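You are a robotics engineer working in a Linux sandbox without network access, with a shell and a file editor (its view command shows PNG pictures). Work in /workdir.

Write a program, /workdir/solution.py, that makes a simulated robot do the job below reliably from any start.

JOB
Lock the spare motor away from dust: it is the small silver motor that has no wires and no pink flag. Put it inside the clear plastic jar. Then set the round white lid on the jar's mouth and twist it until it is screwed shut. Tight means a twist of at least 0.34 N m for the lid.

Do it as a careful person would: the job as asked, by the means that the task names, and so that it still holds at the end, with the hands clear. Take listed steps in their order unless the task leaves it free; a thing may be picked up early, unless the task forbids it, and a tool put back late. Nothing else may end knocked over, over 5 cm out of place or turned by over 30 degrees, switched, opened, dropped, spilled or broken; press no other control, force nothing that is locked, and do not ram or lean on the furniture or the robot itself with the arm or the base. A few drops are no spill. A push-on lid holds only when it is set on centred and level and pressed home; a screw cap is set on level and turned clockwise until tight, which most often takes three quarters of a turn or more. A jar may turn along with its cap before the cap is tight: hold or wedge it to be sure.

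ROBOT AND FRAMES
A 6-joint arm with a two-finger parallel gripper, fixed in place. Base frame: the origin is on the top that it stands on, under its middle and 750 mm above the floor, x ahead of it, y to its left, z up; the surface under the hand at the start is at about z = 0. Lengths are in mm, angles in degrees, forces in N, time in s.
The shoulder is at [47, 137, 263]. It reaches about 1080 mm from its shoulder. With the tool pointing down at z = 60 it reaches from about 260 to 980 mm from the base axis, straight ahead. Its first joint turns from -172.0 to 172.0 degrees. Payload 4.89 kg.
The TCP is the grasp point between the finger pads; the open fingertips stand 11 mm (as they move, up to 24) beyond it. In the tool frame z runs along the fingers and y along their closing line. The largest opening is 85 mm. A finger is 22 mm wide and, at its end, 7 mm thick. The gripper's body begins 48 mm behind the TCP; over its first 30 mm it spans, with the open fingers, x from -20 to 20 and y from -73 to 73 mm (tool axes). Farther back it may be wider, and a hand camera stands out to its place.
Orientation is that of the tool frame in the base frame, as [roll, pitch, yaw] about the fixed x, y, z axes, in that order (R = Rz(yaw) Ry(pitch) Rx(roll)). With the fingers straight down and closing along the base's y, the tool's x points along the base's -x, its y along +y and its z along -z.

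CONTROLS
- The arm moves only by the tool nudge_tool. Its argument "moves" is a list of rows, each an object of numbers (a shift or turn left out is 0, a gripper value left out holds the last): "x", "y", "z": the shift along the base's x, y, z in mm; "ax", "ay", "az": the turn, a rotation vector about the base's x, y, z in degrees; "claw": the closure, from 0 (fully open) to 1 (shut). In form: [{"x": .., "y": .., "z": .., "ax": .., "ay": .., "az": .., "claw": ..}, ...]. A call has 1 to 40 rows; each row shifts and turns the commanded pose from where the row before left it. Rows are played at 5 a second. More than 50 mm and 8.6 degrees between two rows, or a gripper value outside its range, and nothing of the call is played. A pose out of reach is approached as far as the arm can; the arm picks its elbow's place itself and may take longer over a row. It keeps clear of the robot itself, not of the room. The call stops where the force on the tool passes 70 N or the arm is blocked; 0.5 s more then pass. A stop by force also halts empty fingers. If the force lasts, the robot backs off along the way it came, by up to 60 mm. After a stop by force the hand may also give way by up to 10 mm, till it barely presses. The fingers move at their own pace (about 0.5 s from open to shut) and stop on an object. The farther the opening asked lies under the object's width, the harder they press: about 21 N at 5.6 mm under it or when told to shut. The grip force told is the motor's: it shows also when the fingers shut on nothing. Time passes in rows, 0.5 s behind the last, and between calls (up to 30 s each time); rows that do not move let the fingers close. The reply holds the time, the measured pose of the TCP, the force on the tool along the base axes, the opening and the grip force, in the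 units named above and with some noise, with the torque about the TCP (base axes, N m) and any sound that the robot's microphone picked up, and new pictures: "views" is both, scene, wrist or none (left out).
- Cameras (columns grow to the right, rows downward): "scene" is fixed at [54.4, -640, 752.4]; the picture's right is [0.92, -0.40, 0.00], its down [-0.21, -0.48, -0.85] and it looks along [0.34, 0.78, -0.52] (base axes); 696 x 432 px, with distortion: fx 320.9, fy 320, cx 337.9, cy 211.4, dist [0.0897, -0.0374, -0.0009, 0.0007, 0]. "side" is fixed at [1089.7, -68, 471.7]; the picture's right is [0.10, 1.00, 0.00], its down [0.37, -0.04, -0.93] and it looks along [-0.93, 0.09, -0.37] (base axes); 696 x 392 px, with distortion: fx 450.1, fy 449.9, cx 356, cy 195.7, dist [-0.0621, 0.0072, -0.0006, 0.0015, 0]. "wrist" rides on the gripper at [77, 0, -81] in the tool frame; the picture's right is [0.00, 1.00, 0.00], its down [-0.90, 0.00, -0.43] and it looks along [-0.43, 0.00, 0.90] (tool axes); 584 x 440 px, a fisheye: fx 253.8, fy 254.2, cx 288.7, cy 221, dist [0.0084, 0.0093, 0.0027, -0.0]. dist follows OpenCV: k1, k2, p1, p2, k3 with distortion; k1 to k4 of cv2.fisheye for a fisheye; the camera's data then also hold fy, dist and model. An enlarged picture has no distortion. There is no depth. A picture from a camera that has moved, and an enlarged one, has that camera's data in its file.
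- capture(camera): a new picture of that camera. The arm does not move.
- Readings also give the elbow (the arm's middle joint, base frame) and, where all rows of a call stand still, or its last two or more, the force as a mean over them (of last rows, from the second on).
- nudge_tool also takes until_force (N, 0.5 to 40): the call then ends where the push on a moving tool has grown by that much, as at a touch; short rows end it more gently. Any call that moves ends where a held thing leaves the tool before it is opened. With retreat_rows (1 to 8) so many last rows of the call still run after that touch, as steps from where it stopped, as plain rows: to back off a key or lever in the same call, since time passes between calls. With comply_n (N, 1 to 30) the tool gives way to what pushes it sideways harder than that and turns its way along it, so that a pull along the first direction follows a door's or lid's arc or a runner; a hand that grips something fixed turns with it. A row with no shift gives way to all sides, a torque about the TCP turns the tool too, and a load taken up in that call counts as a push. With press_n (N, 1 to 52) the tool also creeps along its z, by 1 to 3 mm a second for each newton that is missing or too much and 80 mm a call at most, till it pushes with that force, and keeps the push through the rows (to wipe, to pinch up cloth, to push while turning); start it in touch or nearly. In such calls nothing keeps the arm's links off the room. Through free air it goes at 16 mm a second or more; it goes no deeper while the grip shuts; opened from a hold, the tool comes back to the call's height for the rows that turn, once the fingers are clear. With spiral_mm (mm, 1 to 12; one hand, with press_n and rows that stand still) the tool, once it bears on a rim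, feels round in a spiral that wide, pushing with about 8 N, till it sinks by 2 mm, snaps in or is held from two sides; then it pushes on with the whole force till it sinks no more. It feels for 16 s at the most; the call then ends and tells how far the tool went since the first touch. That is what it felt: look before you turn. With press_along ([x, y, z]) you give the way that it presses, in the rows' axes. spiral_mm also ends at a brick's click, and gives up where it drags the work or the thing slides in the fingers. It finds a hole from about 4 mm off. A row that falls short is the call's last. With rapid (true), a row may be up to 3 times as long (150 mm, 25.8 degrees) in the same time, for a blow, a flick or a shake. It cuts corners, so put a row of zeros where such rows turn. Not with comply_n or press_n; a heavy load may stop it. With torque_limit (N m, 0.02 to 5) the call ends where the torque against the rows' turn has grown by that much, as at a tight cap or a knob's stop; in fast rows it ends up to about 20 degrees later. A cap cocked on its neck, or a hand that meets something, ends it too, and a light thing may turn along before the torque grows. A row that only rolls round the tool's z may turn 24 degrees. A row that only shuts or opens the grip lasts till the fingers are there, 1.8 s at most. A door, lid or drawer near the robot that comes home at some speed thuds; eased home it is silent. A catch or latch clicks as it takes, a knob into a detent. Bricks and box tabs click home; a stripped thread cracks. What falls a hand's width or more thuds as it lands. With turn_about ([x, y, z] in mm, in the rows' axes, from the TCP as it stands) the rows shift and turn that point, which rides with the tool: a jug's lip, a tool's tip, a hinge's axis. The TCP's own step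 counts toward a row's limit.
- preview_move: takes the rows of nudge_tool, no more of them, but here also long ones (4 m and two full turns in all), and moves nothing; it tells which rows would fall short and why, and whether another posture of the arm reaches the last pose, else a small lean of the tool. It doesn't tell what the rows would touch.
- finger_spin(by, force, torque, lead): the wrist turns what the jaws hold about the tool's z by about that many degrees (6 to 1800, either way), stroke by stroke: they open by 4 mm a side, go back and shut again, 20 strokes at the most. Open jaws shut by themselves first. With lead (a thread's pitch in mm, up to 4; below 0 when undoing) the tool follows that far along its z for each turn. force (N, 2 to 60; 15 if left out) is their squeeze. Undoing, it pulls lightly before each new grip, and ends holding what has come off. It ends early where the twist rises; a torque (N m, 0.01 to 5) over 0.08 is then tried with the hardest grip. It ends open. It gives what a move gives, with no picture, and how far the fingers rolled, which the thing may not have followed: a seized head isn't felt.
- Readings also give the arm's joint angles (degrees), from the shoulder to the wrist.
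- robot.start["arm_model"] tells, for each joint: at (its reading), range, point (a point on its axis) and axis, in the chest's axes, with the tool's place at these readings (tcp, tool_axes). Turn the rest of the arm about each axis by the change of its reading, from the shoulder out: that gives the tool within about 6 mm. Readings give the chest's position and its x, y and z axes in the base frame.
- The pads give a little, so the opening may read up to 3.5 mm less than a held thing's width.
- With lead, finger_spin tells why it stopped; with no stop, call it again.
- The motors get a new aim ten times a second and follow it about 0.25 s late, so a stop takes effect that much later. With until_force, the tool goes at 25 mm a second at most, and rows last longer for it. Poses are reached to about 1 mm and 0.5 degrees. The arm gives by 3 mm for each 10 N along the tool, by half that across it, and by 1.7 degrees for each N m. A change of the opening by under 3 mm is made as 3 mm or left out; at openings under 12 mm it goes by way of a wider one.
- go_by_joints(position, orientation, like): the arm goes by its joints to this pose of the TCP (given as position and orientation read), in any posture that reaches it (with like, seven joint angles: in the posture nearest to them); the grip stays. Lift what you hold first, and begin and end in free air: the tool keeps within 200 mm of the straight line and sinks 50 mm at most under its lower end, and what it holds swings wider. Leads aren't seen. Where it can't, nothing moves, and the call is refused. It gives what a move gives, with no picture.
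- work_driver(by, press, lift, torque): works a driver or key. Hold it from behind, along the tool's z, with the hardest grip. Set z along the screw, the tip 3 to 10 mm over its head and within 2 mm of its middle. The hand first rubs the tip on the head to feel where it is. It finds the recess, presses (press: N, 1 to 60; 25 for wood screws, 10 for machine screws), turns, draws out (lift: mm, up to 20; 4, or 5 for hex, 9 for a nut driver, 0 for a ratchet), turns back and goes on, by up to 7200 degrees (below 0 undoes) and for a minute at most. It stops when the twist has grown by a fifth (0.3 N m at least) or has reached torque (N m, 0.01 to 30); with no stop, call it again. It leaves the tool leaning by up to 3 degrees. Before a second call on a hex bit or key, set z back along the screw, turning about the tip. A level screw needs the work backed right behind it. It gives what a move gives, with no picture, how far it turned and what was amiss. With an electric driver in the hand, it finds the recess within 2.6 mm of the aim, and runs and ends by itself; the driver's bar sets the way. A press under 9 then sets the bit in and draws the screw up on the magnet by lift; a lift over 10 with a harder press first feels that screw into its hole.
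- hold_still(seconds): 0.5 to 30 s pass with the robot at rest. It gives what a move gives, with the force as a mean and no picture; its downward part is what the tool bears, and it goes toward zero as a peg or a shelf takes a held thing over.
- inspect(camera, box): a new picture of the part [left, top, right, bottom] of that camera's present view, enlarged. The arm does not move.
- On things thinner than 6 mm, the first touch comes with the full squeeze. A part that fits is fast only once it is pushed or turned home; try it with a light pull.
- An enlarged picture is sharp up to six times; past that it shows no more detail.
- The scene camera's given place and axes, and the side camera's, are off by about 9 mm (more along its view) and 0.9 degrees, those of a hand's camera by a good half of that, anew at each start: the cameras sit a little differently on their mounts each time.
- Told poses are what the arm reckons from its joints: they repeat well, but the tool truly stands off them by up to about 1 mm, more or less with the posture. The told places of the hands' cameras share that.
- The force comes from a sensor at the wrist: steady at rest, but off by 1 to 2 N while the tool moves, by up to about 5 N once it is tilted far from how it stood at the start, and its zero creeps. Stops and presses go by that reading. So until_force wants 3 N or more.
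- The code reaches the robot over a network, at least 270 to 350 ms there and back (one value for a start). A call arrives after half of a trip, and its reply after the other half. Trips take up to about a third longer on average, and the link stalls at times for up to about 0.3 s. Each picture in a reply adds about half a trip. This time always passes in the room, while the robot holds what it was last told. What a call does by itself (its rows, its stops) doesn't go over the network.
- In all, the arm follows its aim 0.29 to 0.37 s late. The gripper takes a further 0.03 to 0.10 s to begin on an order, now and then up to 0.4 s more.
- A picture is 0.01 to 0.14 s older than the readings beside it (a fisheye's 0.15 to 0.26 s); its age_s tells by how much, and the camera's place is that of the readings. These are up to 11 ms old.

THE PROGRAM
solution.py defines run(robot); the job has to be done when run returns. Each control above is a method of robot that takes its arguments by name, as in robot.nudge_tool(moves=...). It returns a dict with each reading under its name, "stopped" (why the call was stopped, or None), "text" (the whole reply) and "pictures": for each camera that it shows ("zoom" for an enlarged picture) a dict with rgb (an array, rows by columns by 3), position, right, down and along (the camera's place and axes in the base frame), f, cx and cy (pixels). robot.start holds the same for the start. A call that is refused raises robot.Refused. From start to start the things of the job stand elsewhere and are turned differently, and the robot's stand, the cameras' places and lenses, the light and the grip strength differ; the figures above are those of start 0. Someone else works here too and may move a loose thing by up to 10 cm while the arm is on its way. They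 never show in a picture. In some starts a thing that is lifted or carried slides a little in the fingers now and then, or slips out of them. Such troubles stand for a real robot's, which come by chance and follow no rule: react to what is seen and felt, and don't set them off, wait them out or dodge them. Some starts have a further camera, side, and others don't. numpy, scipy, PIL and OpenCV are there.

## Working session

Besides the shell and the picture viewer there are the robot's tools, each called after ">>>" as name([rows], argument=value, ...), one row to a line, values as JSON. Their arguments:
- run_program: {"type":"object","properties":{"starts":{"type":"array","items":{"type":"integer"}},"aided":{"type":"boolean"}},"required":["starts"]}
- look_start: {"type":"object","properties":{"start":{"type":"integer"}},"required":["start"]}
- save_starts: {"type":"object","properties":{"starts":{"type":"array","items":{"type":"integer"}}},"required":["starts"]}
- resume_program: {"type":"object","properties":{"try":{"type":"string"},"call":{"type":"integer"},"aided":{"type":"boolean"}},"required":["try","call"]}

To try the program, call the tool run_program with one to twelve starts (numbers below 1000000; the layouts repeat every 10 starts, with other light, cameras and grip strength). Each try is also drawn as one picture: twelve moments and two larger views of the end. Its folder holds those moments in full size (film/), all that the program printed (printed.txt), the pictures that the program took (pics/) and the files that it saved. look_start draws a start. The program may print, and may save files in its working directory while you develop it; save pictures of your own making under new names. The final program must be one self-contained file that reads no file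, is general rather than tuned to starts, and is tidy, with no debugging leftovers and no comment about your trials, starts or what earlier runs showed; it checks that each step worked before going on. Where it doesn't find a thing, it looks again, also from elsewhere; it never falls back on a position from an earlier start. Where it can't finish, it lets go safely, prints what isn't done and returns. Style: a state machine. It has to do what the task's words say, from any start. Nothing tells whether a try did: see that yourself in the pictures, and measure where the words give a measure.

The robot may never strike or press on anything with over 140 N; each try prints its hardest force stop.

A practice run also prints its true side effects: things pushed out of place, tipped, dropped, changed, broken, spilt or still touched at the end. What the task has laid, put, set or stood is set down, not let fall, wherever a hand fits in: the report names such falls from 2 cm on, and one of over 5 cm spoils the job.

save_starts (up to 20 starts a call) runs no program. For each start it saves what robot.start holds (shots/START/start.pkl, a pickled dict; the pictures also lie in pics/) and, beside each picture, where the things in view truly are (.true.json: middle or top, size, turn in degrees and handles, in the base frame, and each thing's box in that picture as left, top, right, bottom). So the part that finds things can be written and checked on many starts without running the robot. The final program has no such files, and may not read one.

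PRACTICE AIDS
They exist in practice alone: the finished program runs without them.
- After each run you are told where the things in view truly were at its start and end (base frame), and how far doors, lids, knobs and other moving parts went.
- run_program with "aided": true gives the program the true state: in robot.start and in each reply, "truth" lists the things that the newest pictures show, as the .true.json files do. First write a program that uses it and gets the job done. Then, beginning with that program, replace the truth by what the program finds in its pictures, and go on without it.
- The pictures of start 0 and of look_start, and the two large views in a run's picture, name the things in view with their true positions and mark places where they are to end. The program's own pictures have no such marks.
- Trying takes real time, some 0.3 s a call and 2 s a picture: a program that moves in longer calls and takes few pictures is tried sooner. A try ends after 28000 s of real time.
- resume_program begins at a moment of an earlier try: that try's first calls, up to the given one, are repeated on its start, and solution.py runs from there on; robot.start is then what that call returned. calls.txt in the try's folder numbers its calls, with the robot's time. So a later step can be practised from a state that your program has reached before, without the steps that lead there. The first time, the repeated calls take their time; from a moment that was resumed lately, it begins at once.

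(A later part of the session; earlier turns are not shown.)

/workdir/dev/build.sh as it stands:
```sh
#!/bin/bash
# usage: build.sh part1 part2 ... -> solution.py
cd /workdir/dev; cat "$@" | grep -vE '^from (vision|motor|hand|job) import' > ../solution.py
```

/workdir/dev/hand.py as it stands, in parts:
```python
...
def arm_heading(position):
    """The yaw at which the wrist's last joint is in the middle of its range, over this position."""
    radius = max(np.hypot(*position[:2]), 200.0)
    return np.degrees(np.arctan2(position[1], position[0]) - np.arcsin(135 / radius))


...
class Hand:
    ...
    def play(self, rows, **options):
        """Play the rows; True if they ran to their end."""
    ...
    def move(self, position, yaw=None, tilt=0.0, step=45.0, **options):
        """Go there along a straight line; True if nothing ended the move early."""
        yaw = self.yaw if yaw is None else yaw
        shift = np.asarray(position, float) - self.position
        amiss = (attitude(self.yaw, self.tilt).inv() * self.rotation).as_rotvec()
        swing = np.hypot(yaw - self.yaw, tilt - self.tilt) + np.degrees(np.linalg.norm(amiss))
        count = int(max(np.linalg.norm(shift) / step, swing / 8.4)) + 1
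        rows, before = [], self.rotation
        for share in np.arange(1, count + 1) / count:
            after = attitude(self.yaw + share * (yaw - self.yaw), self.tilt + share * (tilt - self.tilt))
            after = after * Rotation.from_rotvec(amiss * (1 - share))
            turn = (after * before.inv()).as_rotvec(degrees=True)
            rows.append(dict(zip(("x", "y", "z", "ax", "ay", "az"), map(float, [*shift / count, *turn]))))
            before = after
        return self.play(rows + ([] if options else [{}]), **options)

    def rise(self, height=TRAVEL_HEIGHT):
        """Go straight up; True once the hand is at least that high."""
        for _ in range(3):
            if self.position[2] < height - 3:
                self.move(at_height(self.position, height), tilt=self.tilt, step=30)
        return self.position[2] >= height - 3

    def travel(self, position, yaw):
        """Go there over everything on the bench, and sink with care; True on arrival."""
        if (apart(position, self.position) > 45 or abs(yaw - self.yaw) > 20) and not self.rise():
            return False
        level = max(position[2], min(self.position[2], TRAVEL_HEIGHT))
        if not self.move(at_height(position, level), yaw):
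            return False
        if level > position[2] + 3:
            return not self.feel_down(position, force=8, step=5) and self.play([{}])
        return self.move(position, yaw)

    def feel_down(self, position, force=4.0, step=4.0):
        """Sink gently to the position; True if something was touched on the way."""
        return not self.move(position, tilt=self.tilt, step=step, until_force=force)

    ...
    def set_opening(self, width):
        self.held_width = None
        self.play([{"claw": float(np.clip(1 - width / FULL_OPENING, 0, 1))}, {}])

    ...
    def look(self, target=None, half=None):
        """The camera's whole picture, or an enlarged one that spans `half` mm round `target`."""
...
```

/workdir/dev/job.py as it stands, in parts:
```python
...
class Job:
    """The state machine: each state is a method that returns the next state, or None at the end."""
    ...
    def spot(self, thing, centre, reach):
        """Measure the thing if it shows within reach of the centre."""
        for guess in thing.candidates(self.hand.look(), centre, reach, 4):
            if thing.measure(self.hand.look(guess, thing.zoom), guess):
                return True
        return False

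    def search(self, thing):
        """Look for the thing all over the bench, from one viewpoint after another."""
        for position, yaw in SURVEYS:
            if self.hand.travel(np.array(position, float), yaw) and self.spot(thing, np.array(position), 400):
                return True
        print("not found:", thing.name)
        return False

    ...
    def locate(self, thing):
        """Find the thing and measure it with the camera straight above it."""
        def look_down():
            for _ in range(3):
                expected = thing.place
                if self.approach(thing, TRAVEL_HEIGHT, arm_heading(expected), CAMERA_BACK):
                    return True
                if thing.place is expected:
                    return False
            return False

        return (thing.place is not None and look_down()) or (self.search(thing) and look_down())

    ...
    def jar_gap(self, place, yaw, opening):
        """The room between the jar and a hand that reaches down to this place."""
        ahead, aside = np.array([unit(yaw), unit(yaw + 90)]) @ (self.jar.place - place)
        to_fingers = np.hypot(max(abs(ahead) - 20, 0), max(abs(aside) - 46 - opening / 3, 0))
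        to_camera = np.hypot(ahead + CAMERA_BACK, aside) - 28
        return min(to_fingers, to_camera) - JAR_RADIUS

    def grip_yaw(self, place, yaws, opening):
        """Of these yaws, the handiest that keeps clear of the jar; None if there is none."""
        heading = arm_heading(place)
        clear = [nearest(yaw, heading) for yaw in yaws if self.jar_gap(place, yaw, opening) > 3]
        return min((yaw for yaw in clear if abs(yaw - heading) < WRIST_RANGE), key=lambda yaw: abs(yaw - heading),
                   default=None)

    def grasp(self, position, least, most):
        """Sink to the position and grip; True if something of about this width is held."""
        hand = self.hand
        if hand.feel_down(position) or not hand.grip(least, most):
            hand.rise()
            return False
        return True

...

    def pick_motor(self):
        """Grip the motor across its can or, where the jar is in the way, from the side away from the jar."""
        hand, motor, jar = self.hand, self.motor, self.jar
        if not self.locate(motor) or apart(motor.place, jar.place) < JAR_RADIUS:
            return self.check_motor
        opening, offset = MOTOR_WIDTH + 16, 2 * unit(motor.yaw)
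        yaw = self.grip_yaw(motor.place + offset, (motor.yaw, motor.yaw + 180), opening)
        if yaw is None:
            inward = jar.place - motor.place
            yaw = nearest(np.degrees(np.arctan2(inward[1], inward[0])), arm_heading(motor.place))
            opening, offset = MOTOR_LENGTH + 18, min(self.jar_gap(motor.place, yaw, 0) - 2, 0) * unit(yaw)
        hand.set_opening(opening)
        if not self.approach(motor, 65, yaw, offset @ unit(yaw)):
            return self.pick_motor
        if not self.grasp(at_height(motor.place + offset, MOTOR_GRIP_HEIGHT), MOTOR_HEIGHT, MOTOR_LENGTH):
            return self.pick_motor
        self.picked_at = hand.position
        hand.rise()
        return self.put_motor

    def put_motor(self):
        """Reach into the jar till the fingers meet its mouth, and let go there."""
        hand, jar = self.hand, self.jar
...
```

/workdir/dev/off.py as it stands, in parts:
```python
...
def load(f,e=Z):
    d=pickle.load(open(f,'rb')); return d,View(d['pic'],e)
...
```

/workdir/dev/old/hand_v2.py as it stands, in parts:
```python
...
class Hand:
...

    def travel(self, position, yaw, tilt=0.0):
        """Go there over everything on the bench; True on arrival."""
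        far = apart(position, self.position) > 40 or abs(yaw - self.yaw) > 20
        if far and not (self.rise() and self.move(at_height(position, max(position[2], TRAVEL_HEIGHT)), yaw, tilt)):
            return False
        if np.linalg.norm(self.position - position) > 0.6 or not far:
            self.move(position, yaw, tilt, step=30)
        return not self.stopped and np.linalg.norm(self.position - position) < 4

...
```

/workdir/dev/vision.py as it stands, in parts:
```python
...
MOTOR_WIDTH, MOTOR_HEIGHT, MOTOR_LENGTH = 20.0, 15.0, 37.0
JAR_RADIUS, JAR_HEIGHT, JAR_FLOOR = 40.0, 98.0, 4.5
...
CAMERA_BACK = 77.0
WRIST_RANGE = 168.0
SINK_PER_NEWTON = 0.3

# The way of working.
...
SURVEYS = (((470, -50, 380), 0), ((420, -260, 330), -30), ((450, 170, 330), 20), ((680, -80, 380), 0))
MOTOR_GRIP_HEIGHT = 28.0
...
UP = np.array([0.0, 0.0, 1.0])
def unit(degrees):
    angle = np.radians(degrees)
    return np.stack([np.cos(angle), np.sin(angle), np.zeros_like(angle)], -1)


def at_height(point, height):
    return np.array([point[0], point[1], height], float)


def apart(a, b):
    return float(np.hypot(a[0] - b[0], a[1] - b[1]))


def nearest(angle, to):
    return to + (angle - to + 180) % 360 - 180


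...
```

```bash
cd /workdir; cat dev/reach.py; head -c 3000 runs/025_start26/printed.txt; echo; echo ------; head -c 2500 runs/026_start26/printed.txt; echo; echo -----; head -c 2500 runs/027_start25/printed.txt; cat dev/moved.py; cat dev/drop_motor.py
```

```text
def run(robot):
    robot.start["pictures"] = robot.capture(camera="wrist")["pictures"]; hand = Hand(robot)
    hand.travel(np.array([420., -100, 150]), -30)
    shown = [0]
    def ok(p, yaw, tilt=0.0):
        rows, before, pos = [], hand.rotation, hand.position
        n = int(abs(yaw - hand.yaw) / 60) + 1
        for k in range(1, n + 1):
            after = attitude(hand.yaw + (yaw - hand.yaw) * k / n, tilt * k / n)
            sh = (at_height(p, 150) - pos) / n
            rows.append(dict(zip(("x", "y", "z", "ax", "ay", "az"), map(float, [*sh, *(after * before.inv()).as_rotvec(degrees=True)]))))
            before = after
        rows.append({"z": float(p[2] - 150)})
        r = robot.preview_move(moves=rows)
        if shown[0] < 1:
            shown[0] += 1; print(r)
        return "would fall short" not in r or r["would fall short"] in (None, "none", "no row")
    for az in (20, -5, -35, -60):
        for r in (240, 280, 320, 360):
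            p = r * unit(az)
            h = arm_heading(p)
            s = ''
            for z in (20, 28, 78, 106):
                s += ' z%d ' % z + ''.join('.' if ok(at_height(p, z), h + t) else 'X' for t in (-160, -120, -80, -40, 0, 40, 80, 120, 160))
            s += ' tilt ' + ''.join('.' if ok(at_height(p, 101.5) - attitude(h + t, 76).apply(TIGHTEN_CONTACT), h + t, 76) else 'X' for t in (25, -25))
            print(az, r, s)
would fall short: row 2, 3, 4, 5, 6, 7, 8, 9, 10 (row 2: the arm would meet the robot's body; short by 3.0 mm and 0.0 degrees; no clear posture reaches the last pose from here; it does with the tool turned by [-14.0, 6.0, 0.0] degrees about the base axes)
time: 448.5
position: [335.8, -25.0, 60.9]
orientation: [-179.7, -0.1, -160.1]
contact_force: [-0.3, -0.3, 0.3]
wrist_torque: [0.05, -0.02, -0.01]
opening: 36.0
grip_force: 0.1
joint angles: [-33.9, 7.3, 0.0, 159.7, 167.2, 90.3, -53.8]
elbow: [109.0, -24.1, 685.0]
out of reach, approached as far as the arm can: row 2 (row 2: the arm would meet the robot's body; short by 3.0 mm and 0.0 degrees)
joints allow a turn about the tool's z of: [220.0, -120.0]
chest position: [-0.2, 0.0, 263.1]
chest axes: [[1.0, 0.0, 0.0], [0.0, 1.0, 0.0], [0.0, 0.0, 1.0]]
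stops so far: 1, the hardest at 70 N
None ['stopped', 'text', 'time', 'position', 'orientation', 'contact_force', 'wrist_torque', 'opening', 'grip_force', 'joint angles', 'elbow', 'out of reach, approached as far as the arm can', "joints allow a turn about the tool's z of", 'chest position', 'chest axes', 'stops so far', 'pictures']
time: 451.1
position: [335.8, -25.0, 61.0]
orientation: [-179.7, -0.1, -160.1]
contact_force: [-0.3, -0.6, 0.3]
wrist_torque: [0.08, -0.03, 0.0]
opening: 36.0
grip_force: 0.0
joint angles: [-33.9, 7.3, 0.0, 159.7, 167.2, 90.3, -53.8]
elbow: [109.0, -24.1, 685.0]
out of reach, approached as far as the arm can: row 1 (row 1: the arm would meet the robot's body; short by 4.0 mm and 0.0 degrees)
joints allow a turn about the tool's z of: [220.0, -120.0]
chest position: [-0.2, 0.0, 263.1]
chest axes: [[1.0, 0.0, 0.0], [0.0, 1.0, 0.0], [0.0, 0.0, 1.0]]
stops so far: 1, the hardest at 70 N
None ['stopped', 'text', 'time', 'position', 'orientation', 'contact_force', 'wrist_torque', 'opening', 'grip_force', 'joint angles', 'elbow', 'out of reach, approached as far as the arm can', "joints allow a turn about the tool's z of", 'chest position', 'chest axes', 'stops so far', 'pictures']
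time: 453.6
position: [335.8, -25.0, 61.0]
orientation: [-179.7, -0.1, -160.1]
contact_force: [-0.5, -0.4, 0.5]
wrist_torque: [0.06, -0.06, 0.0]
opening: 36.0
grip_force: 0.1
joint angles: [-33.9, 7.3, 0.0, 159.7, 167.2, 90.3, -53.8]
elbow: [109.0, -24.1, 685.0]
out of reach, approached as far as the arm can: row 1 (row 1: the arm would meet the robot's body; short by 4.0 mm and 0.0 degrees)
joints allow a turn about the tool's z of: [220.0, -120.0]
chest position: [-0.2, 0.0, 263.1]
chest axes: [[1.0, 0.0, 0.0], [0.0, 1.0, 0.0], [0.0, 0.0, 1.0]]
stops so far: 1, the hardest at 70 N
None ['stopped', 'text', 'time', 'position', 'orientation', 'contact_force', 'wrist_torque', 'opening', 'grip_force', 'joint angles', 'elbow', 'out of reach, approached as far as the arm can', "joints allow a turn about the tool's z of", 'chest position', 'chest axes', 'stops so far', 'pictures']

------
Traceback (most recent call last):
  File "solution.py", line 465, in run
    hand = Hand(robot)
  File "solution.py", line 355, in __init__
    self.lens = dict(robot.start["pictures"]["wrist"])
                     ~~~~~~~~~~~~~~~~~~~~~~~^^^^^^^^^
KeyError: 'wrist'

-----
{'stopped': None, 'text': "would fall short: row 3, 4 (row 3: the arm would meet the robot's body; short by 82.0 mm and 44.0 degrees; no clear posture reaches the last pose from here; it does with the tool turned by [-15.0, -2.0, 0.0] degrees about the base axes)", 'would fall short': "row 3, 4 (row 3: the arm would meet the robot's body; short by 82.0 mm and 44.0 degrees; no clear posture reaches the last pose from here; it does with the tool turned by [-15.0, -2.0, 0.0] degrees about the base axes)", 'pictures': {}}
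20 240  z20 XXXXXXXXX z28 XXXXXXXXX z78 XXXXXXXXX z106 XXXXXXXXX tilt ..
20 280  z20 XXXXXXXXX z28 XXXXXXXXX z78 XXXXXXXXX z106 XXXXXXXXX tilt ..
20 320  z20 XXXXXXXXX z28 XXXXXXXXX z78 XXXXXXXXX z106 ......... tilt ..
20 360  z20 ......... z28 ......... z78 ......... z106 ......... tilt ..
-5 240  z20 XXXXXXXXX z28 XXXXXXXXX z78 XXXXXXXXX z106 XXXXXXXXX tilt ..
-5 280  z20 XXXXXXXXX z28 XXXXXXXXX z78 XXXXXXXXX z106 XXXXXXXXX tilt ..
-5 320  z20 XXXXXXXXX z28 XXXXXXXXX z78 XXXXXXXXX z106 X...XXXXX tilt ..
-5 360  z20 ......... z28 ......... z78 ......... z106 ......... tilt ..
-35 240  z20 XXXXXXXXX z28 XXXXXXXXX z78 XXXXXXXXX z106 XXXXXXXXX tilt ..
-35 280  z20 XXXXXXXXX z28 XXXXXXXXX z78 XXXXXXXXX z106 XXXXXXXXX tilt ..
-35 320  z20 XXXXXXXXX z28 XXXXXXXXX z78 ......... z106 ......... tilt ..
-35 360  z20 ......... z28 ......... z78 ......... z106 ......... tilt ..
-60 240  z20 XXXXXXXXX z28 XXXXXXXXX z78 XXXXXXXXX z106 XXXXXXXXX tilt .X
-60 280  z20 XXXXXXXXX z28 XXXXXXXXX z78 XXXXXXXXX z106 XXXXXXXXX tilt ..
-60 320  z20 ..X....X. z28 ..X....X. z78 ......... z106 ......... tilt ..
-60 360  z20 ......... z28 ......... z78 ......... z106 ......... tilt ..
import glob,pickle,numpy as np,sys
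for d in sorted(glob.glob('runs/*_start*')):
    if d[5:8]<(sys.argv[1] if len(sys.argv)>1 else '000'): continue
    prev={}
    for f in sorted(glob.glob(d+'/d*.pkl')):
        try: x=pickle.load(open(f,'rb')); T=x['truth']; gf=x['last']['grip_force']
        except Exception: continue
        for n in ('parts jar','spare motor','lid'):
            if n in T:
                c=np.array(T[n]['centre'])
                if n in prev and abs(c[2]-prev[n][2])<2 and c[2]<(60 if 'jar' in n else 9) and np.linalg.norm(c-prev[n])>15 and not (d[5:8]=='024' and 'motor' in n):
                    print(d[5:],f.split('/')[-1][:-4],n,prev[n][:2],'->',c[:2],'r %.0f->%.0f d %.0f'%(np.hypot(*prev[n][:2]),np.hypot(*c[:2]),np.linalg.norm(c-prev[n])))
                prev[n]=c


MOST_VISITS = 40
_put = Job.put_motor
_rng = np.random.default_rng(5)
_count = [0]


def put_motor(self):
    hand = self.hand
    _count[0] += 1
    if _count[0] > 9:
        return _put(self)
    target = np.array([470., -190., 150.]) + [*_rng.uniform(-25, 25, 2), 0]
    hand.travel(target, arm_heading(target) + _rng.uniform(-90, 90))
    hand.play([{"ax": _rng.uniform(-6, 6), "ay": _rng.uniform(-6, 6)}] * 6)
    way = unit(_rng.uniform(0, 360)) * _rng.uniform(0, 25)
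    hand.held_width = None
    hand.play([{"x": way[0], "y": way[1]}, {"x": way[0], "y": way[1], "claw": 0.5}, {"x": way[0], "y": way[1]}, {}, {}])
    hand.move(hand.position)
    self.picked_at = None
    self.motor.place = None
    hand.travel(target + 100 * UP + 77 * unit(arm_heading(target)), arm_heading(target))
    hand.look()
    print("dropped", hand.robot.truth["spare motor"])
    return self.pick_motor


Job.put_motor = put_motor
Job.pick_lid = lambda self: None
```

```bash
cd /workdir; python dev/moved.py 2>&1 | tail -40; cat dev/sum.py dev/log.py dev/mont.py dev/off.py
```

```text
015_start2 d012_m2 spare motor [479. 185.] -> [415. 191.] r 513->457 d 64
015_start4 d006_jar1 parts jar [ 287. -205.] -> [ 260. -280.] r 353->382 d 80
016_start11 d025_ring parts jar [ 462. -311.] -> [ 394. -294.] r 557->492 d 70
016_start5 d025_ring parts jar [ 369. -205.] -> [ 321. -119.] r 422->342 d 98
016_start6 d025_ring parts jar [ 256. -213.] -> [ 348. -187.] r 333->395 d 96
018_start2 d032_pick_motor spare motor [479. 185.] -> [402. 158.] r 513->432 d 82
018_start3 d157_check_motor parts jar [430.   0.] -> [401.  16.] r 430->401 d 33
018_start3 d158_check_motor parts jar [401.  16.] -> [388.  24.] r 401->389 d 15
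018_start4 d030_pick_motor spare motor [409.  59.] -> [362.  19.] r 413->362 d 62
018_start5 d032_pick_motor spare motor [486.  54.] -> [409.  33.] r 489->410 d 80
018_start8 d029_pick_motor spare motor [536. -90.] -> [482. -88.] r 544->490 d 54
019_start1 d032_pick_motor spare motor [456.  73.] -> [400.  72.] r 462->406 d 56
019_start6 d042_check_motor parts jar [ 256. -213.] -> [ 326. -244.] r 333->407 d 77
022_start4 d036_pick_motor spare motor [409.  59.] -> [483.  12.] r 413->483 d 88
022_start6 d071_pick_lid lid [ 550. -210.] -> [ 567. -183.] r 589->596 d 32
023_start25 d036_pick_motor spare motor [486.  54.] -> [414.  85.] r 489->423 d 78
023_start27 d075_pick_lid lid [ 650. -210.] -> [ 692. -137.] r 683->705 d 84
024_start26 d058_put_motor lid [ 550. -210.] -> [ 610. -237.] r 589->654 d 66
import sys,glob,re,pickle,os
for d in sorted(glob.glob(f'runs/{sys.argv[1]}_start*'),key=lambda s:int(s.split('start')[1])):
    out=[]
    for l in open(d+'/log.txt'):
        l=l.rstrip()
        if l.startswith('## state:'): out.append(''.join(w[:3] for w in l.split()[2:]))
        elif l.startswith('##'):
            if 'FINAL' in l: continue
            l=re.sub(r'stopped in row \d+: the (\w+).*',r'\1',l[3:]); l=re.sub(r'(\d\.\d\d)\d+',r'\1',l); l=re.sub(r' +',' ',l); out.append('['+l[:110]+']')
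        elif 'stopped' in l and 'asked' not in l or '|' in l: out.append('<'+l.split()[0]+' '+re.sub(r'.*?stopped in row \d+: ','',l[l.find('j6')+9:])[:40]+'>')
    rel=[]
    for f in sorted(glob.glob(d+'/d*.pkl')):
        if any(k in f for k in ('run_down','tighten','check_lid')):
            T=pickle.load(open(f,'rb'))['truth']
            if 'lid' in T and 'parts jar' in T:
                k=(f.split('_',2)[-1][:3],(T['parts jar']['yaw']-T['lid']['yaw']))
                rel.append((k[0],k[1],T['parts jar']['yaw']))
    rr=[]
    for k,a,j in rel:
        t=f"{k}:{(a-rel[0][1]+10)%360-10:.0f}/{(j-rel[0][2]+180)%360-180:.0f}"
        if t not in rr: rr.append(t)
    print(d[5:],' '.join(out).replace('cal finthi picmot putmot chemot piclid setlid','..'),'|',' '.join(rr))
import sys,re
for l in open(sys.argv[1]+'/log.txt'):
    l=l.rstrip()
    if l.startswith('##'): print(l[:170]); continue
    if len(sys.argv)>2 and not any(a in l.split()[1] for a in sys.argv[2:]): continue
    l=re.sub(r' \S+ nudge_tool','',l,count=1).replace("{} ","").replace(', ',',').replace("'until_force': ","uf").replace("'torque_limit': ","tl")
    print(l[:200])
import sys, cv2, numpy as np, pickle
def load(f):
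    if f.endswith('.pkl'): return cv2.cvtColor(pickle.load(open(f,'rb'))['pic']['rgb'], cv2.COLOR_RGB2BGR)
    return cv2.imread(f)
def mont(ims, cols, size):
    out=[]
    for i in ims:
        s=size/max(i.shape[:2]); i=cv2.resize(i,None,fx=s,fy=s,interpolation=cv2.INTER_AREA if s<1 else cv2.INTER_CUBIC)
        out.append(i)
    h=max(i.shape[0] for i in out); w=max(i.shape[1] for i in out)
    out=[cv2.copyMakeBorder(i,0,h-i.shape[0],0,w-i.shape[1],0) for i in out]
    while len(out)%cols: out.append(np.zeros_like(out[0]))
    return np.vstack([np.hstack(out[i:i+cols]) for i in range(0,len(out),cols)])
if __name__=='__main__':
    cv2.imwrite(sys.argv[1], mont([load(f) for f in sys.argv[4:]], int(sys.argv[2]), int(sys.argv[3])))
import sys,glob,pickle,json,time; sys.path.insert(0,'dev')
from job import *
np.set_printoptions(precision=1,suppress=True,linewidth=200)
Z=np.zeros(6)
def load(f,e=Z):
    d=pickle.load(open(f,'rb')); return d,View(d['pic'],e)
def aim(v,z):
    p=v.picture; h,w=v.grey.shape; ray=np.array([(w/2-p['cx'])/p['f'],(h/2-p['cy'])/p['f'],1])@v.axes; return v.eye+ray*(z-v.eye[2])/ray[2]
def calib(run):
    S=[]; L=Lid()
    for f in sorted(glob.glob(f'{run}/d*_calibrate.pkl'))[-5:]:
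        d,v=load(f); assert L.measure(v,aim(v,15)); S.append((v,L.outline))
    return fit_mount(S,L.place,LID_RADIUS)[0]
```

```bash
cd /workdir; python dev/log.py runs/022_start6 pick_lid set_lid put_back | sed -n 8,32p | cut -c1-190; echo; python dev/log.py runs/023_start27 pick_lid set_lid put_back | sed -n 8,32p | cut -c1-190; python dev/sum.py 023 | cut -c1-330
```

```text
57 9 t 93.9 p [614.2,-253.6,150.0] o [180.0,-0.3,146.2] F [-0.2,-0.4,-0.1] Tz 0.01 w 85.2 0.2 j6 -3.5
58 2 t 95.3 p [613.6,-254.7,150.2] o [179.9,-0.2,145.6] F [-0.2,0.0,0.0] Tz 0.01 w 85.2 0.1 j6 -3.1
60 3 t 97.5 p [549.7,-208.5,150.0] o [179.9,0.3,150.1] F [0.5,-0.4,0.1] Tz 0.01 w 85.2 0.1 j6 -7.8
61 20 {uf8} t 102.5 p [549.8,-208.5,54.2] o [179.9,0.2,150.1] F [-0.2,-0.1,0.5] Tz 0.02 w 85.2 0.1 j6 -7.8
62 1 t 103.8 p [549.8,-208.5,54.2] o [179.9,0.2,150.1] F [0.0,0.0,0.3] Tz 0.01 w 85.2 0.1 j6 -7.8
64 9 {uf4.0} t 107.2 p [549.8,-209.6,19.0] o [179.9,0.2,150.1] F [-0.1,-0.1,0.2] Tz 0.02 w 85.2 0.0 j6 -7.9
65 2 t 109.5 p [550.0,-209.8,19.3] o [-179.9,0.2,150.1] F [-0.3,-0.4,-0.1] Tz 0.02 w 67.2 33.7 j6 -7.8
66 6 t 111.4 p [549.7,-209.7,147.7] o [-179.9,0.2,150.1] F [-0.1,0.3,-0.3] Tz -0.01 w 0.0 27.2 j6 -7.8 stopped in row 6: the held thing left the tool; the commanded pose is now the measured 
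## state: put back
67 2 t 113.2 p [549.9,-209.7,147.8] o [-179.9,0.2,150.1] F [-0.1,0.0,-0.5] Tz 0.0 w 16.0 0.0 j6 -7.8
## state: pick lid
68 2 t 114.9 p [549.9,-209.7,147.7] o [-179.9,0.2,150.1] F [-0.2,0.1,-0.5] Tz -0.01 w 85.2 0.0 j6 -7.8
69 3 t 116.5 p [613.8,-252.0,150.2] o [-179.8,0.1,146.2] F [0.2,-0.1,-0.1] Tz 0.01 w 85.2 0.1 j6 -3.3
70 2 t 118.0 p [613.7,-252.0,150.1] o [179.6,0.2,145.7] F [-0.2,-0.2,-0.3] Tz 0.0 w 85.2 0.0 j6 -3.0
71 pick_lid TRUTH {'lid': ([567.0,-183.0,8.0],1.0,0)}
72 2 t 120.0 p [633.8,-223.0,150.0] o [-179.8,-0.4,148.8] F [-0.2,-0.5,-0.3] Tz 0.0 w 85.2 0.1 j6 -2.6
73 2 t 121.3 p [633.6,-222.8,150.0] o [-179.9,0.1,149.3] F [-0.5,-0.3,-0.2] Tz 0.01 w 85.2 0.0 j6 -3.1
75 3 t 123.4 p [566.5,-182.8,149.9] o [-179.9,0.1,149.8] F [0.0,-0.3,0.1] Tz 0.01 w 85.2 0.1 j6 -4.0
76 19 {uf8} t 128.2 p [567.1,-183.3,54.8] o [-179.9,0.0,149.8] F [0.0,-0.1,0.2] Tz 0.02 w 85.2 0.0 j6 -4.0
77 1 t 129.4 p [567.1,-183.3,55.0] o [-179.9,0.0,149.8] F [0.0,-0.2,0.2] Tz 0.02 w 85.2 0.1 j6 -4.0
79 9 {uf4.0} t 132.8 p [567.6,-182.2,19.6] o [179.6,0.0,149.8] F [-0.2,-0.2,-0.1] Tz 0.01 w 85.2 0.1 j6 -4.1
80 2 t 134.4 p [567.5,-182.1,19.6] o [179.6,0.0,149.8] F [0.0,-0.1,0.1] Tz 0.0 w 67.5 33.6 j6 -4.1
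81 6 t 136.6 p [566.8,-181.5,150.1] o [-179.9,0.1,149.8] F [-0.3,-0.1,-0.3] Tz 0.0 w 67.5 33.8 j6 -3.9
## state: set lid
82 8 t 139.2 p [275.2,-247.9,149.8] o [-179.9,0.1,116.5] F [0.2,-0.2,-0.2] Tz 0.0 w 67.5 33.9 j6 -9.5

57 8 t 91.5 p [722.9,-248.4,149.8] o [-179.8,0.2,150.6] F [0.6,0.7,1.1] Tz 0.01 w 85.2 0.0 j6 -2.0
58 2 t 92.9 p [723.1,-249.4,149.5] o [179.7,0.1,151.1] F [-0.5,0.6,0.8] Tz 0.0 w 85.2 0.1 j6 -2.7
60 2 t 94.9 p [717.4,-247.1,150.6] o [-179.6,-0.1,150.6] F [0.1,0.6,0.1] Tz 0.0 w 85.2 0.1 j6 -2.1
61 2 t 96.2 p [717.1,-247.2,149.4] o [179.7,0.0,150.6] F [0.6,-0.5,0.6] Tz -0.01 w 85.2 0.0 j6 -2.3
63 3 t 98.3 p [649.8,-209.1,149.8] o [179.9,-0.1,150.1] F [0.4,0.8,0.8] Tz 0.0 w 85.2 0.2 j6 -2.0
64 19 {uf8} t 103.1 p [649.9,-208.9,54.6] o [179.9,-0.2,150.1] F [-0.2,0.2,0.7] Tz 0.0 w 85.2 0.1 j6 -2.0
65 1 t 104.2 p [650.0,-208.9,54.8] o [179.9,-0.1,150.1] F [-0.4,0.1,0.7] Tz 0.0 w 85.2 0.0 j6 -2.0
67 9 {uf4.0} t 107.5 p [650.3,-210.0,19.8] o [179.9,-0.2,150.1] F [-0.1,-0.9,0.7] Tz -0.01 w 85.2 0.1 j6 -2.1
68 2 t 109.7 p [650.1,-210.3,20.3] o [-179.7,0.1,150.1] F [-0.1,0.8,2.3] Tz -0.01 w 67.2 32.6 j6 -1.9
69 6 t 111.8 p [649.6,-209.8,149.1] o [179.7,0.0,150.1] F [0.0,0.7,-0.2] Tz -0.02 w 59.2 2.3 j6 -2.2
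## state: put back
70 2 t 112.5 p [649.6,-209.7,149.0] o [179.7,0.0,150.1] F [0.1,0.5,-0.1] Tz -0.02 w 0.0 26.4 j6 -2.2 stopped in row 1: the held thing left the tool; the commanded pose is now the measured on
71 2 t 114.0 p [649.6,-209.7,149.0] o [179.7,0.0,150.1] F [-0.2,0.8,0.0] Tz -0.02 w 16.0 0.1 j6 -2.2
## state: pick lid
72 2 t 115.8 p [649.6,-209.7,148.9] o [179.7,0.0,150.1] F [-0.1,0.7,-0.1] Tz -0.02 w 85.2 0.1 j6 -2.2
73 3 t 117.4 p [717.3,-247.4,149.9] o [179.7,0.0,150.6] F [0.2,0.7,1.1] Tz -0.01 w 85.2 0.0 j6 -2.3
74 2 t 118.7 p [717.3,-247.4,149.9] o [-179.6,0.0,150.6] F [-0.3,0.5,1.0] Tz -0.01 w 85.2 0.1 j6 -2.1
75 pick_lid TRUTH {'lid': ([692.0,-137.0,8.0],-4.0,0)}
78 4 t 122.4 p [762.5,-163.9,150.2] o [-180.0,0.0,158.0] F [0.4,-0.2,0.4] Tz 0.0 w 85.2 0.0 j6 -1.8
79 2 t 123.7 p [762.5,-165.2,150.1] o [-180.0,0.0,158.0] F [0.2,0.2,0.4] Tz -0.01 w 85.2 0.1 j6 -1.9
81 3 t 125.8 p [692.5,-136.6,150.1] o [-180.0,0.1,159.7] F [0.0,0.6,0.5] Tz -0.01 w 85.2 0.1 j6 -3.8
82 20 {uf8} t 130.8 p [692.0,-136.6,54.1] o [-180.0,-0.1,159.7] F [0.0,0.7,1.3] Tz 0.0 w 85.2 0.0 j6 -3.8
83 1 t 131.9 p [692.0,-136.7,54.3] o [-180.0,0.0,159.7] F [-0.1,0.8,1.2] Tz 0.0 w 85.2 0.1 j6 -3.8
85 9 {uf4.0} t 135.3 p [692.3,-136.0,19.0] o [-180.0,0.0,159.7] F [0.1,0.9,0.6] Tz 0.0 w 85.2 0.1 j6 -3.8
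86 2 t 137.4 p [692.3,-136.0,19.1] o [179.9,0.0,160.0] F [-0.1,0.3,1.1] Tz -0.01 w 68.0 32.4 j6 -4.1
023_start20 .. [held [ 0.9 -0.6 -5.8] 0.7] [lid touch True [-0.1 -0.4 -0.5]] rundow [turned 258 False] tig [tighten touch [0.3 0.2 0. ]] [proof True 0.3] chelid [done] | run:0/0 tig:246/-12 che:263/-29
023_start21 .. [held [ 0.4 -1.5 -5.3] 0.6] [lid touch True [ 1. 0.2 -0.4]] rundow [turned 254 False] tig [tighten touch [0.3 0.4 0.4]] [proof True 0.4] chelid [done] | run:0/0 tig:246/-8 che:264/-22
023_start22 .. [held [-0.1 -0.8 -6.2] 1.4] [lid touch True [-0.4 0.1 -0.9]] rundow [turned 131 False] rundow [turned 125 False] tig [tighten touch [-0.5 -0.1 -0.1]] [proof True 0.6] chelid [done] | run:0/0 run:127/-4 tig:248/-9 che:271/-21
023_start23 .. [held [ 1.1 -0.1 -5.5] 1.0] [lid touch True [-0.2 0.4 -0.5]] rundow [turned 262 False] tig [tighten touch [-0.1 -0.8 0. ]] [proof True 0.8] chelid [done] | run:0/0 tig:246/-16 che:264/-32
023_start24 .. [held [ 0.5 0.1 -5.5] 1.4] [lid touch True [-0.3 1. -1.5]] rundow [turned 260 False] tig [tighten touch [-0.1 0.5 0. ]] [proof True 0.8] chelid [done] | run:0/0 tig:245/-15 che:266/-28
023_start25 cal finthi picmot picmot putmot chemot piclid setlid [held [ 0.1 -1.5 -5.4] 1.5] [lid touch True [ 0.2 -0.2 -0.4]] rundow [turned 249 False] tig [tighten touch [-0.2 -0.6 0.1]] [proof True 0.4] chelid [done] | run:0/0 tig:246/-3 che:264/-18
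023_start26 .. [held [ 0.8 -0.1 -6.1] 0.7] [lid touch True [ 0.1 -0.4 -1.2]] rundow [turned 253 False] tig [tighten touch [-0.6 0.4 0.2]] [proof True 0.7] chelid [done] | run:0/0 tig:247/-6 che:264/-23
023_start27 cal finthi picmot putmot chemot piclid putbac <70 topped in row 1: the held thing left the> piclid setlid [held [-0.1 0.6 -4.4] 0.8] [lid touch True [ 0.2 0.4 -0.3]] rundow [turned 250 False] tig [tighten touch [-0.4 0.3 0.2]] [proof True 0.8] chelid [done] | run:0/0 tig:246/-4 che:264/-20
023_start28 .. [held [-0.8 -0.7 -5.4] 1.0] [lid touch True [ 0.4 -0.2 -0.4]] rundow [turned 252 False] tig [tighten touch [0.1 0.4 0.3]] [proof True 0.3] chelid [done] | run:0/0 tig:246/-6 che:265/-20
023_start29 .. [held [-0.7 -0.8 -5. ] 1.2] [lid touch True [-0.4 0.3 -0.5]] rundow [turned 257 False] tig [tighten touch [-0.6 0.9 0. ]] [proof True 0.4] chelid [done] | run:0/0 tig:245/-12 che:263/-28
023_start36 .. [held [-0.7 -2.4 -6.4] 1.6] [lid touch True [-0.2 -0. -1.1]] rundow [turned 250 False] tig [tighten touch [-0.5 0.3 0.1]] [proof True 0.5] chelid [done] | run:0/0 tig:245/-5 che:263/-23
023_start46 .. [held [ 0.6 -0. -4.5] 1.0] [lid touch True [-0. -0.6 -0.3]] rundow [turned 247 False] tig [tighten touch [-0.1 -0. 0.1]] [proof True 0.5] chelid [done] | run:0/0 tig:248/1 che:264/-19
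```

```bash
cd /workdir/dev; mkdir -p old/v2; cp vision.py hand.py job.py old/v2/
python - <<'EOF'
import re
def sub(f,a,b):
    s=open(f).read(); assert s.count(a)==1,(f,a,s.count(a)); open(f,'w').write(s.replace(a,b))
sub('hand.py','''"""Go there along a straight line; True if nothing ended the move early."""''','''"""Go there along a straight line; True on arrival with nothing in the way."""''')
sub('hand.py','''        return self.play(rows + ([] if options else [{}]), **options)''','''        return self.play(rows + ([] if options else [{}]), **options) and np.linalg.norm(position - self.position) < 5''')
sub('hand.py','''    def travel(self, position, yaw):''','''    def travel(self, position, yaw, tilt=0.0):''')
sub('hand.py','''        if not self.move(at_height(position, level), yaw):''','''        if not self.move(at_height(position, level), yaw, tilt):''')
sub('hand.py','''        return self.move(position, yaw)
''','''        return self.move(position, yaw, tilt)
''')
sub('hand.py','''"""Sink gently to the position; True if something was touched on the way."""''','''"""Sink gently to the position; True if something stopped the hand on the way."""''')
sub('job.py','''    def search(self, thing):
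        """Look for the thing all over the bench, from one viewpoint after another."""
        for position, yaw in SURVEYS:
            if self.hand.travel(np.array(position, float), yaw) and self.spot(thing, np.array(position), 400):
                return True
''','''    def search(self, thing, confirm=lambda: True):
        """Look for the thing all over the bench, from one viewpoint after another."""
        for position, yaw in SURVEYS:
            position = np.array(position, float)
            if self.hand.travel(position, yaw) and self.spot(thing, position, 400) and confirm():
                return True
''')
sub('job.py','''or (self.search(thing) and look_down())''','''or self.search(thing, look_down)''')
s=open('job.py').read()
a=s.index('    def pick_motor'); b=s.index('    def put_motor')
s=s[:a]+'''    def pick_motor(self):
        """Grip the motor across its can; with the jar or the arm's own base in the way, grip it sideways on."""
        hand, motor, jar = self.hand, self.motor, self.jar
        if not self.locate(motor) or apart(motor.place, jar.place) < JAR_RADIUS:
            return self.check_motor
        opening, tilt = MOTOR_WIDTH + 16, 0.0
        target = at_height(motor.place + 2 * unit(motor.yaw), MOTOR_GRIP_HEIGHT)
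        yaw = self.grip_yaw(target, (motor.yaw, motor.yaw + 180), opening)
        if yaw is None:
            opening, yaw = MOTOR_LENGTH + 18, nearest(bearing(jar.place - motor.place), arm_heading(target))
            target += min(self.jar_gap(target, yaw, 0) - 2, 0) * unit(yaw)
        elif np.hypot(*target[:2]) < NEAREST_UPRIGHT:
            opening, yaw, tilt = MOTOR_LENGTH + 18, bearing(target), NEAR_TILT
            target += 8 * unit(yaw) + 2 * UP
        hand.set_opening(opening)
        if not (hand.travel(at_height(target, 65), yaw, tilt) and self.grasp(target, MOTOR_HEIGHT, MOTOR_LENGTH)):
            return self.pick_motor
        self.picked_at = hand.position
        hand.rise()
        return self.put_motor

'''+s[b:]
open('job.py','w').write(s)
sub('vision.py','''def at_height(point, height):''','''def bearing(way):
    return float(np.degrees(np.arctan2(way[1], way[0])))


def at_height(point, height):''')
sub('vision.py','''WRIST_RANGE = 168.0
''','''WRIST_RANGE = 168.0
NEAREST_UPRIGHT, NEAR_TILT = 350.0, 24.0
''')
sub('hand.py','''    return np.degrees(np.arctan2(position[1], position[0]) - np.arcsin(135 / radius))''','''    return bearing(position) - np.degrees(np.arcsin(135 / radius))''')
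EOF
cat > place_motor.py <<'EOF'


MOST_VISITS = 40
_put = Job.put_motor
_count = [0]


def put_motor(self):
    hand, jar = self.hand, self.jar
    spots = [(at_height(jar.place, 28) + 62 * unit(40), 130), (at_height(jar.place, 28) + 58 * unit(-10), 80),
             (np.array([325., 20, 30]), None), (np.array([290., 0, 30]), None)]
    if _count[0] >= len(spots):
        return _put(self)
    p, yaw = spots[_count[0]]
    _count[0] += 1
    if yaw is None:
        hand.travel(at_height(p + [40, 0, 0], 150), 0, 24)
        hand.travel(at_height(p, 40), 0, 24)
        hand.feel_down(at_height(p, 20))
        hand.set_opening(50)
    else:
        yaw = nearest(yaw + 90, arm_heading(p))
        hand.travel(at_height(p + 40 * unit(yaw + 180), 40), yaw)
        hand.feel_down(at_height(p + 40 * unit(yaw + 180), 20))
        hand.play([{"z": 2}])
        hand.move(at_height(p, hand.position[2]), step=4, until_force=4)
        hand.set_opening(hand.opening + 8)
    hand.rise()
    self.picked_at = None
    self.motor.place = None
    hand.travel(at_height(p + [77, 0, 0], 200), 0)
    hand.look()
    print("placed", hand.robot.truth["spare motor"]["centre"], hand.robot.truth["spare motor"]["yaw"], hand.robot.truth["parts jar"]["centre"])
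    return self.pick_motor


Job.put_motor = put_motor
Job.pick_lid = lambda self: None
EOF
./build.sh vision.py hand.py job.py place_motor.py spy.py; cd ..; python -c "import ast;ast.parse(open('solution.py').read())"; python - <<'EOF'
import json,glob
for s in range(10):
    f=sorted(glob.glob(f'/workdir/shots/{s}/pics/*scene*.true.json')+glob.glob(f'/workdir/shots/{s}/*scene*.true.json'))
    T=json.load(open(f[0])); T=T['things'] if isinstance(T,dict) else T
    print(s,[(t['name'][:9],[int(c) for c in t.get('centre',t.get('top'))[:2]]) for t in T if t.get('centre',t.get('top'))])
EOF
```

```text
0 [('spare mot', [369, 73]), ('parts jar', [299, -161]), ('green and', [587, 130]), ('blue and ', [588, 129]), ('blue and ', [574, 96]), ('green and', [573, 94]), ('far gear ', [572, 86]), ('far small', [554, 75]), ('right pad', [583, 6]), ('near smal', [617, 31]), ('near smal', [617, 26]), ('right pad', [597, -7]), ('wire spoo', [650, 350]), ('near gear', [636, 37]), ('right pad', [572, -9]), ('left pad ', [517, -2])]
1 [('spare mot', [456, 73]), ('parts jar', [462, -311]), ('left pad ', [569, -29]), ('left pad ', [554, -16]), ('left pad ', [582, -15]), ('left pad ', [567, -2]), ('remote co', [600, -20]), ('right pad', [622, -9]), ('right pad', [635, -22]), ('lithium c', [603, -40]), ('right pad', [633, 6]), ('right pad', [647, -7]), ('remote co', [601, -18]), ('lid', [650, -210]), ('far small', [604, 75]), ('near smal', [667, 31])]
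2 [('spare mot', [479, 185]), ('parts jar', [300, -260]), ('lid', [600, -210])]
3 [('spare mot', [488, 1]), ('parts jar', [321, -109]), ('lid', [650, -210]), ('left pad ', [569, -29])]
4 [('spare mot', [409, 59]), ('parts jar', [287, -205])]
5 [('spare mot', [486, 54]), ('parts jar', [369, -205]), ('left pad ', [567, -2]), ('left pad ', [554, -16]), ('left pad ', [582, -15]), ('left pad ', [569, -29]), ('far small', [604, 75]), ('right pad', [633, 6]), ('right pad', [622, -9]), ('remote co', [600, -20]), ('tape roll', [480, 155]), ('far gear ', [622, 86]), ('green and', [623, 94]), ('blue and ', [624, 96]), ('right pad', [647, -7]), ('right pad', [635, -22])]
6 [('spare mot', [419, -58]), ('parts jar', [256, -213])]
7 [('spare mot', [375, -50]), ('parts jar', [364, -214]), ('wall lamp', [470, 416]), ('tape roll', [480, 158]), ('bottle ca', [341, 171]), ('bottle ca', [341, 130]), ('left pad ', [567, -2]), ('far small', [604, 75]), ('left pad ', [554, -16]), ('blue and ', [624, 96]), ('green and', [623, 94]), ('parts tra', [315, 150]), ('green and', [637, 130]), ('far gear ', [622, 86]), ('blue and ', [638, 129]), ('left pad ', [582, -15])]
8 [('spare mot', [536, -90]), ('parts jar', [425, -214]), ('wall lamp', [420, 416]), ('tape roll', [430, 181]), ('left pad ', [517, -2]), ('left pad ', [504, -16]), ('left pad ', [532, -15]), ('bottle ca', [291, 130]), ('far small', [554, 75]), ('left pad ', [519, -29]), ('bottle ca', [291, 171]), ('far gear ', [572, 86]), ('green and', [573, 94]), ('blue and ', [574, 96]), ('right pad', [583, 6]), ('right pad', [572, -9])]
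9 [('spare mot', [408, 184]), ('parts jar', [276, -206]), ('lid', [600, -210]), ('left pad ', [519, -29]), ('left pad ', [504, -16]), ('left pad ', [532, -15]), ('left pad ', [517, -2]), ('remote co', [550, -20]), ('lithium c', [553, -40]), ('right pad', [572, -9]), ('remote co', [551, -18]), ('right pad', [597, -7]), ('right pad', [583, 6])]
```

>>> run_program(starts=[25], aided=true)

```text
start 25: the program ran to its end; ended at 242 s after 140 calls; force stops 0; side effects: none; picture: runs/028_start25/film.png
truly, at the start (base frame, mm): spare motor middle [486.0, 54.0, 8.0], turned -19.0 degrees; parts jar middle [369.0, -205.0, 49.0], turned -147.0 degrees
truly, at the end (base frame, mm): spare motor middle [381.0, -210.0, 12.0], turned -135.0 degrees; parts jar middle [369.0, -205.0, 49.0], turned -148.0 degrees; spare motor shaft middle [394.0, -224.0, 12.0], turned to -1.6 degrees (shut 0.0, open 360.0); lid middle [650.0, -210.0, 8.0], turned 0.0 degrees; left pad reverse key middle [569.0, -29.0, 25.0], slid to -0.0 (shut 0.0, open 2.0); left pad outer key middle [554.0, -16.0, 25.0], slid to -0.0 (shut 0.0, open 2.0); lithium cell middle [603.0, -40.0, 9.0], turned 6.0 degrees; left pad inner key middle [582.0, -15.0, 25.0], slid to -0.0 (shut 0.0, open 2.0); left pad forward key middle [567.0, -2.0, 25.0], slid to -0.0 (shut 0.0, open 2.0); remote control lid middle [600.0, -20.0, 20.0], turned to -0.0 degrees (shut 0.0, open 125.0); remote control middle [601.0, -18.0, 10.0], turned 6.0 degrees; right pad reverse key middle [635.0, -22.0, 25.0], slid to -0.0 (shut 0.0, open 2.0); right pad inner key middle [622.0, -9.0, 25.0], slid to -0.0 (shut 0.0, open 2.0); right pad outer key middle [647.0, -7.0, 25.0], slid to -0.0 (shut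 0.0, open 2.0); right pad forward key middle [633.0, 6.0, 25.0], slid to -0.0 (shut 0.0, open 2.0); near small motor middle [667.0, 31.0, 8.0], turned -172.0 degrees
truly, parts that move: left pad outer key slides from 0 (shut) to 2 (open) mm: -0 at the start, -0 to -0 on the way, -0 at the end; left pad reverse key slides from 0 (shut) to 2 (open) mm: -0 at the start, -0 to -0 on the way, -0 at the end; left pad forward key slides from 0 (shut) to 2 (open) mm: -0 at the start, -0 to -0 on the way, -0 at the end; left pad inner key slides from 0 (shut) to 2 (open) mm: -0 at the start, -0 to -0 on the way, -0 at the end; remote control lid turns from 0 (shut) to 125 (open) degrees: -0 at the start, -0 to -0 on the way, -0 at the end; right pad inner key slides from 0 (shut) to 2 (open) mm: -0 at the start, -0 to -0 on the way, -0 at the end; right pad reverse key slides from 0 (shut) to 2 (open) mm: -0 at the start, -0 to -0 on the way, -0 at the end; right pad forward key slides from 0 (shut) to 2 (open) mm: -0 at the start, -0 to -0 on the way, -0 at the end
not done: the lid is not on the jar, the lid is not screwed tight
```

```bash
cd /workdir; python dev/sum.py 028 | cut -c1-1500; python dev/log.py runs/028_start25 | grep -E "^##|uf|w (1|2|3)[0-9]\.[0-9] [1-9][0-9]" | sed -n 4,70p | cut -c1-150
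```

```text
028_start25 cal finthi picmot putmot <39 topped in row 24: the held thing left th> putbac chemot picmot putmot <59 topped in row 4: the held thing left the> putbac chemot picmot putmot <79 topped in row 11: the held thing left th> putbac chemot picmot putmot [placed [275.0, 0.0, 10.0] -90.0 [369.0, -205.0, 49.0]] picmot putmot chemot <la [not done: the lid is not on the jar, the lid is not screwed tight] | 
34 17 {uf8} t 56.2 p [485.3,55.3,64.7] o [-180.0,0.2,-109.9] F [-0.2,-0.1,0.6] Tz 0.01 w 36.5 0.2 j6 -81.0
36 10 {uf4.0} t 60.3 p [486.1,55.1,27.7] o [-180.0,0.2,-109.9] F [0.0,-0.2,0.5] Tz 0.01 w 36.5 0.0 j6 -81.0
37 2 t 61.8 p [486.2,55.2,27.8] o [179.9,-0.2,-109.9] F [0.0,0.3,1.0] Tz 0.01 w 20.0 37.6 j6 -80.7
38 6 t 64.0 p [485.6,55.3,149.7] o [179.9,-0.2,-109.9] F [-0.2,0.3,-0.2] Tz -0.01 w 20.0 37.7 j6 -80.7
## state: put motor
## state: put back
## state: check motor
## state: pick motor
54 18 {uf8} t 95.3 p [458.7,-69.7,65.1] o [-179.9,-0.2,93.8] F [-0.2,0.2,0.2] Tz 0.01 w 36.0 0.2 j6 56.9
56 10 {uf4.0} t 99.3 p [459.5,-70.5,28.0] o [-179.9,-0.2,93.8] F [0.3,0.3,0.7] Tz 0.01 w 36.0 0.1 j6 56.9
57 2 t 100.8 p [459.5,-70.5,28.0] o [-179.9,-0.2,93.8] F [0.2,0.3,0.7] Tz 0.01 w 20.0 37.9 j6 56.9
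58 6 t 103.0 p [459.6,-69.6,150.1] o [-179.9,-0.2,93.8] F [0.1,0.2,0.2] Tz 0.0 w 20.0 37.7 j6 57.0
## state: put motor
## state: put back
## state: check motor
## state: pick motor
74 18 {uf8} t 130.1 p [460.3,-90.6,65.1] o [180.0,0.1,80.2] F [-0.2,0.2,0.7] Tz 0.01 w 36.0 0.0 j6 68.1
76 10 {uf4.0} t 134.2 p [460.6,-90.7,27.7] o [180.0,0.1,80.2] F [-0.3,0.1,0.7] Tz 0.01 w 36.0 0.0 j6 68.1
77 2 t 135.7 p [460.5,-90.6,27.6] o [180.0,0.1,80.2] F [-0.4,-0.1,0.6] Tz 0.0 w 20.0 38.2 j6 68.1
78 6 t 137.8 p [460.5,-90.6,150.6] o [-179.8,0.0,80.2] F [-0.6,0.3,-0.3] Tz -0.01 w 20.0 38.1 j6 68.0
## state: put motor
## state: put back
## state: check motor
## state: pick motor
94 18 {uf8} t 164.4 p [390.8,-16.5,66.1] o [179.9,0.3,150.2] F [0.2,0.2,0.6] Tz 0.0 w 36.0 0.1 j6 3.0
96 10 {uf4.0} t 168.4 p [390.9,-16.8,27.3] o [179.9,0.3,150.2] F [0.0,0.2,0.6] Tz 0.02 w 36.0 0.1 j6 3.0
97 2 t 169.9 p [390.9,-16.8,27.3] o [179.9,0.3,150.2] F [0.0,0.4,0.4] Tz 0.01 w 20.0 37.6 j6 3.0
98 6 t 172.1 p [390.3,-16.4,150.2] o [-179.7,0.1,150.2] F [-0.3,0.0,-0.3] Tz -0.01 w 20.0 37.7 j6 3.3
## state: put motor
99 6 t 174.2 p [330.5,-0.2,150.2] o [-179.8,-24.0,179.3] F [1.3,0.9,0.0] Tz 0.09 w 20.0 37.8 j6 -19.1
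100 2 t 175.5 p [329.8,0.2,150.3] o [179.7,-23.7,-179.9] F [0.9,0.6,0.1] Tz 0.07 w 20.0 37.6 j6 -20.0
101 2 t 176.8 p [289.5,-0.1,149.5] o [-179.8,-24.3,-179.9] F [0.8,1.1,0.0] Tz 0.08 w 20.0 37.9 j6 -22.1
102 22 {uf8} t 182.2 p [289.6,-0.4,39.5] o [-179.9,-24.3,-179.9] F [0.3,1.0,0.9] Tz 0.09 w 20.0 37.8 j6 -22.2
103 1 t 183.3 p [289.7,-0.5,39.6] o [-179.8,-24.2,-179.9] F [0.6,0.8,0.8] Tz 0.08 w 20.0 37.8 j6 -22.2
104 5 {uf4.0} t 185.1 p [290.6,0.2,28.5] o [179.7,-24.0,-179.7] F [0.6,0.8,0.4] Tz 0.08 w 20.0 38.1 j6 -22.5 stopped in row 5: the force on the tool c
## placed [275.0, 0.0, 10.0] -90.0 [369.0, -205.0, 49.0]
## state: pick motor
119 17 {uf8} t 210.0 p [285.8,-1.3,64.9] o [-179.7,-23.9,179.7] F [0.7,1.2,0.6] Tz 0.1 w 55.7 0.0 j6 -22.4
121 9 {uf4.0} t 213.9 p [285.8,-1.2,29.6] o [179.8,-23.8,179.8] F [0.5,0.8,0.7] Tz 0.09 w 55.7 0.0 j6 -22.8
122 2 t 215.6 p [285.9,-1.2,29.6] o [179.8,-23.7,179.8] F [0.3,1.0,0.6] Tz 0.09 w 20.0 38.0 j6 -22.9
123 6 t 217.8 p [285.7,-1.4,150.4] o [-179.8,-23.9,179.8] F [0.4,0.8,-0.1] Tz 0.08 w 20.0 37.7 j6 -22.5
## state: put motor
124 8 t 220.3 p [420.0,-263.3,149.3] o [179.8,0.1,132.4] F [0.0,0.5,0.4] Tz 0.0 w 20.0 37.4 j6 -6.2
125 2 t 221.6 p [420.2,-263.1,150.4] o [-179.7,0.2,131.9] F [-0.1,0.5,0.0] Tz -0.01 w 20.0 38.0 j6 -5.4
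127 3 t 223.7 p [368.9,-205.6,149.7] o [179.8,-0.3,132.3] F [-0.3,0.6,-0.2] Tz 0.0 w 20.0 38.1 j6 -7.2
128 3 {uf8} t 225.2 p [368.8,-205.8,136.2] o [179.8,-0.3,132.4] F [0.0,0.5,0.6] Tz 0.0 w 20.0 37.7 j6 -7.3
129 1 t 226.3 p [368.9,-205.9,136.3] o [179.8,-0.3,132.4] F [0.0,0.4,0.7] Tz 0.0 w 20.0 37.8 j6 -7.3
131 17 {uf4.0} t 230.9 p [369.3,-206.6,83.0] o [-179.6,-0.2,132.4] F [0.4,0.7,1.5] Tz 0.0 w 20.0 37.6 j6 -7.0 stopped in row 16: the force on the tool
132 1 t 232.1 p [369.3,-206.5,84.6] o [-179.7,-0.2,132.4] F [0.0,0.3,0.5] Tz -0.01 w 20.0 37.7 j6 -7.0
## state: check motor
## state: <lambda>
## not done: the lid is not on the jar, the lid is not screwed tight
## FINAL [369.0, -205.0, 49.0] -148.0 [650.0, -210.0, 8.0] 0.0 0 [381.0, -210.0, 12.0]
```

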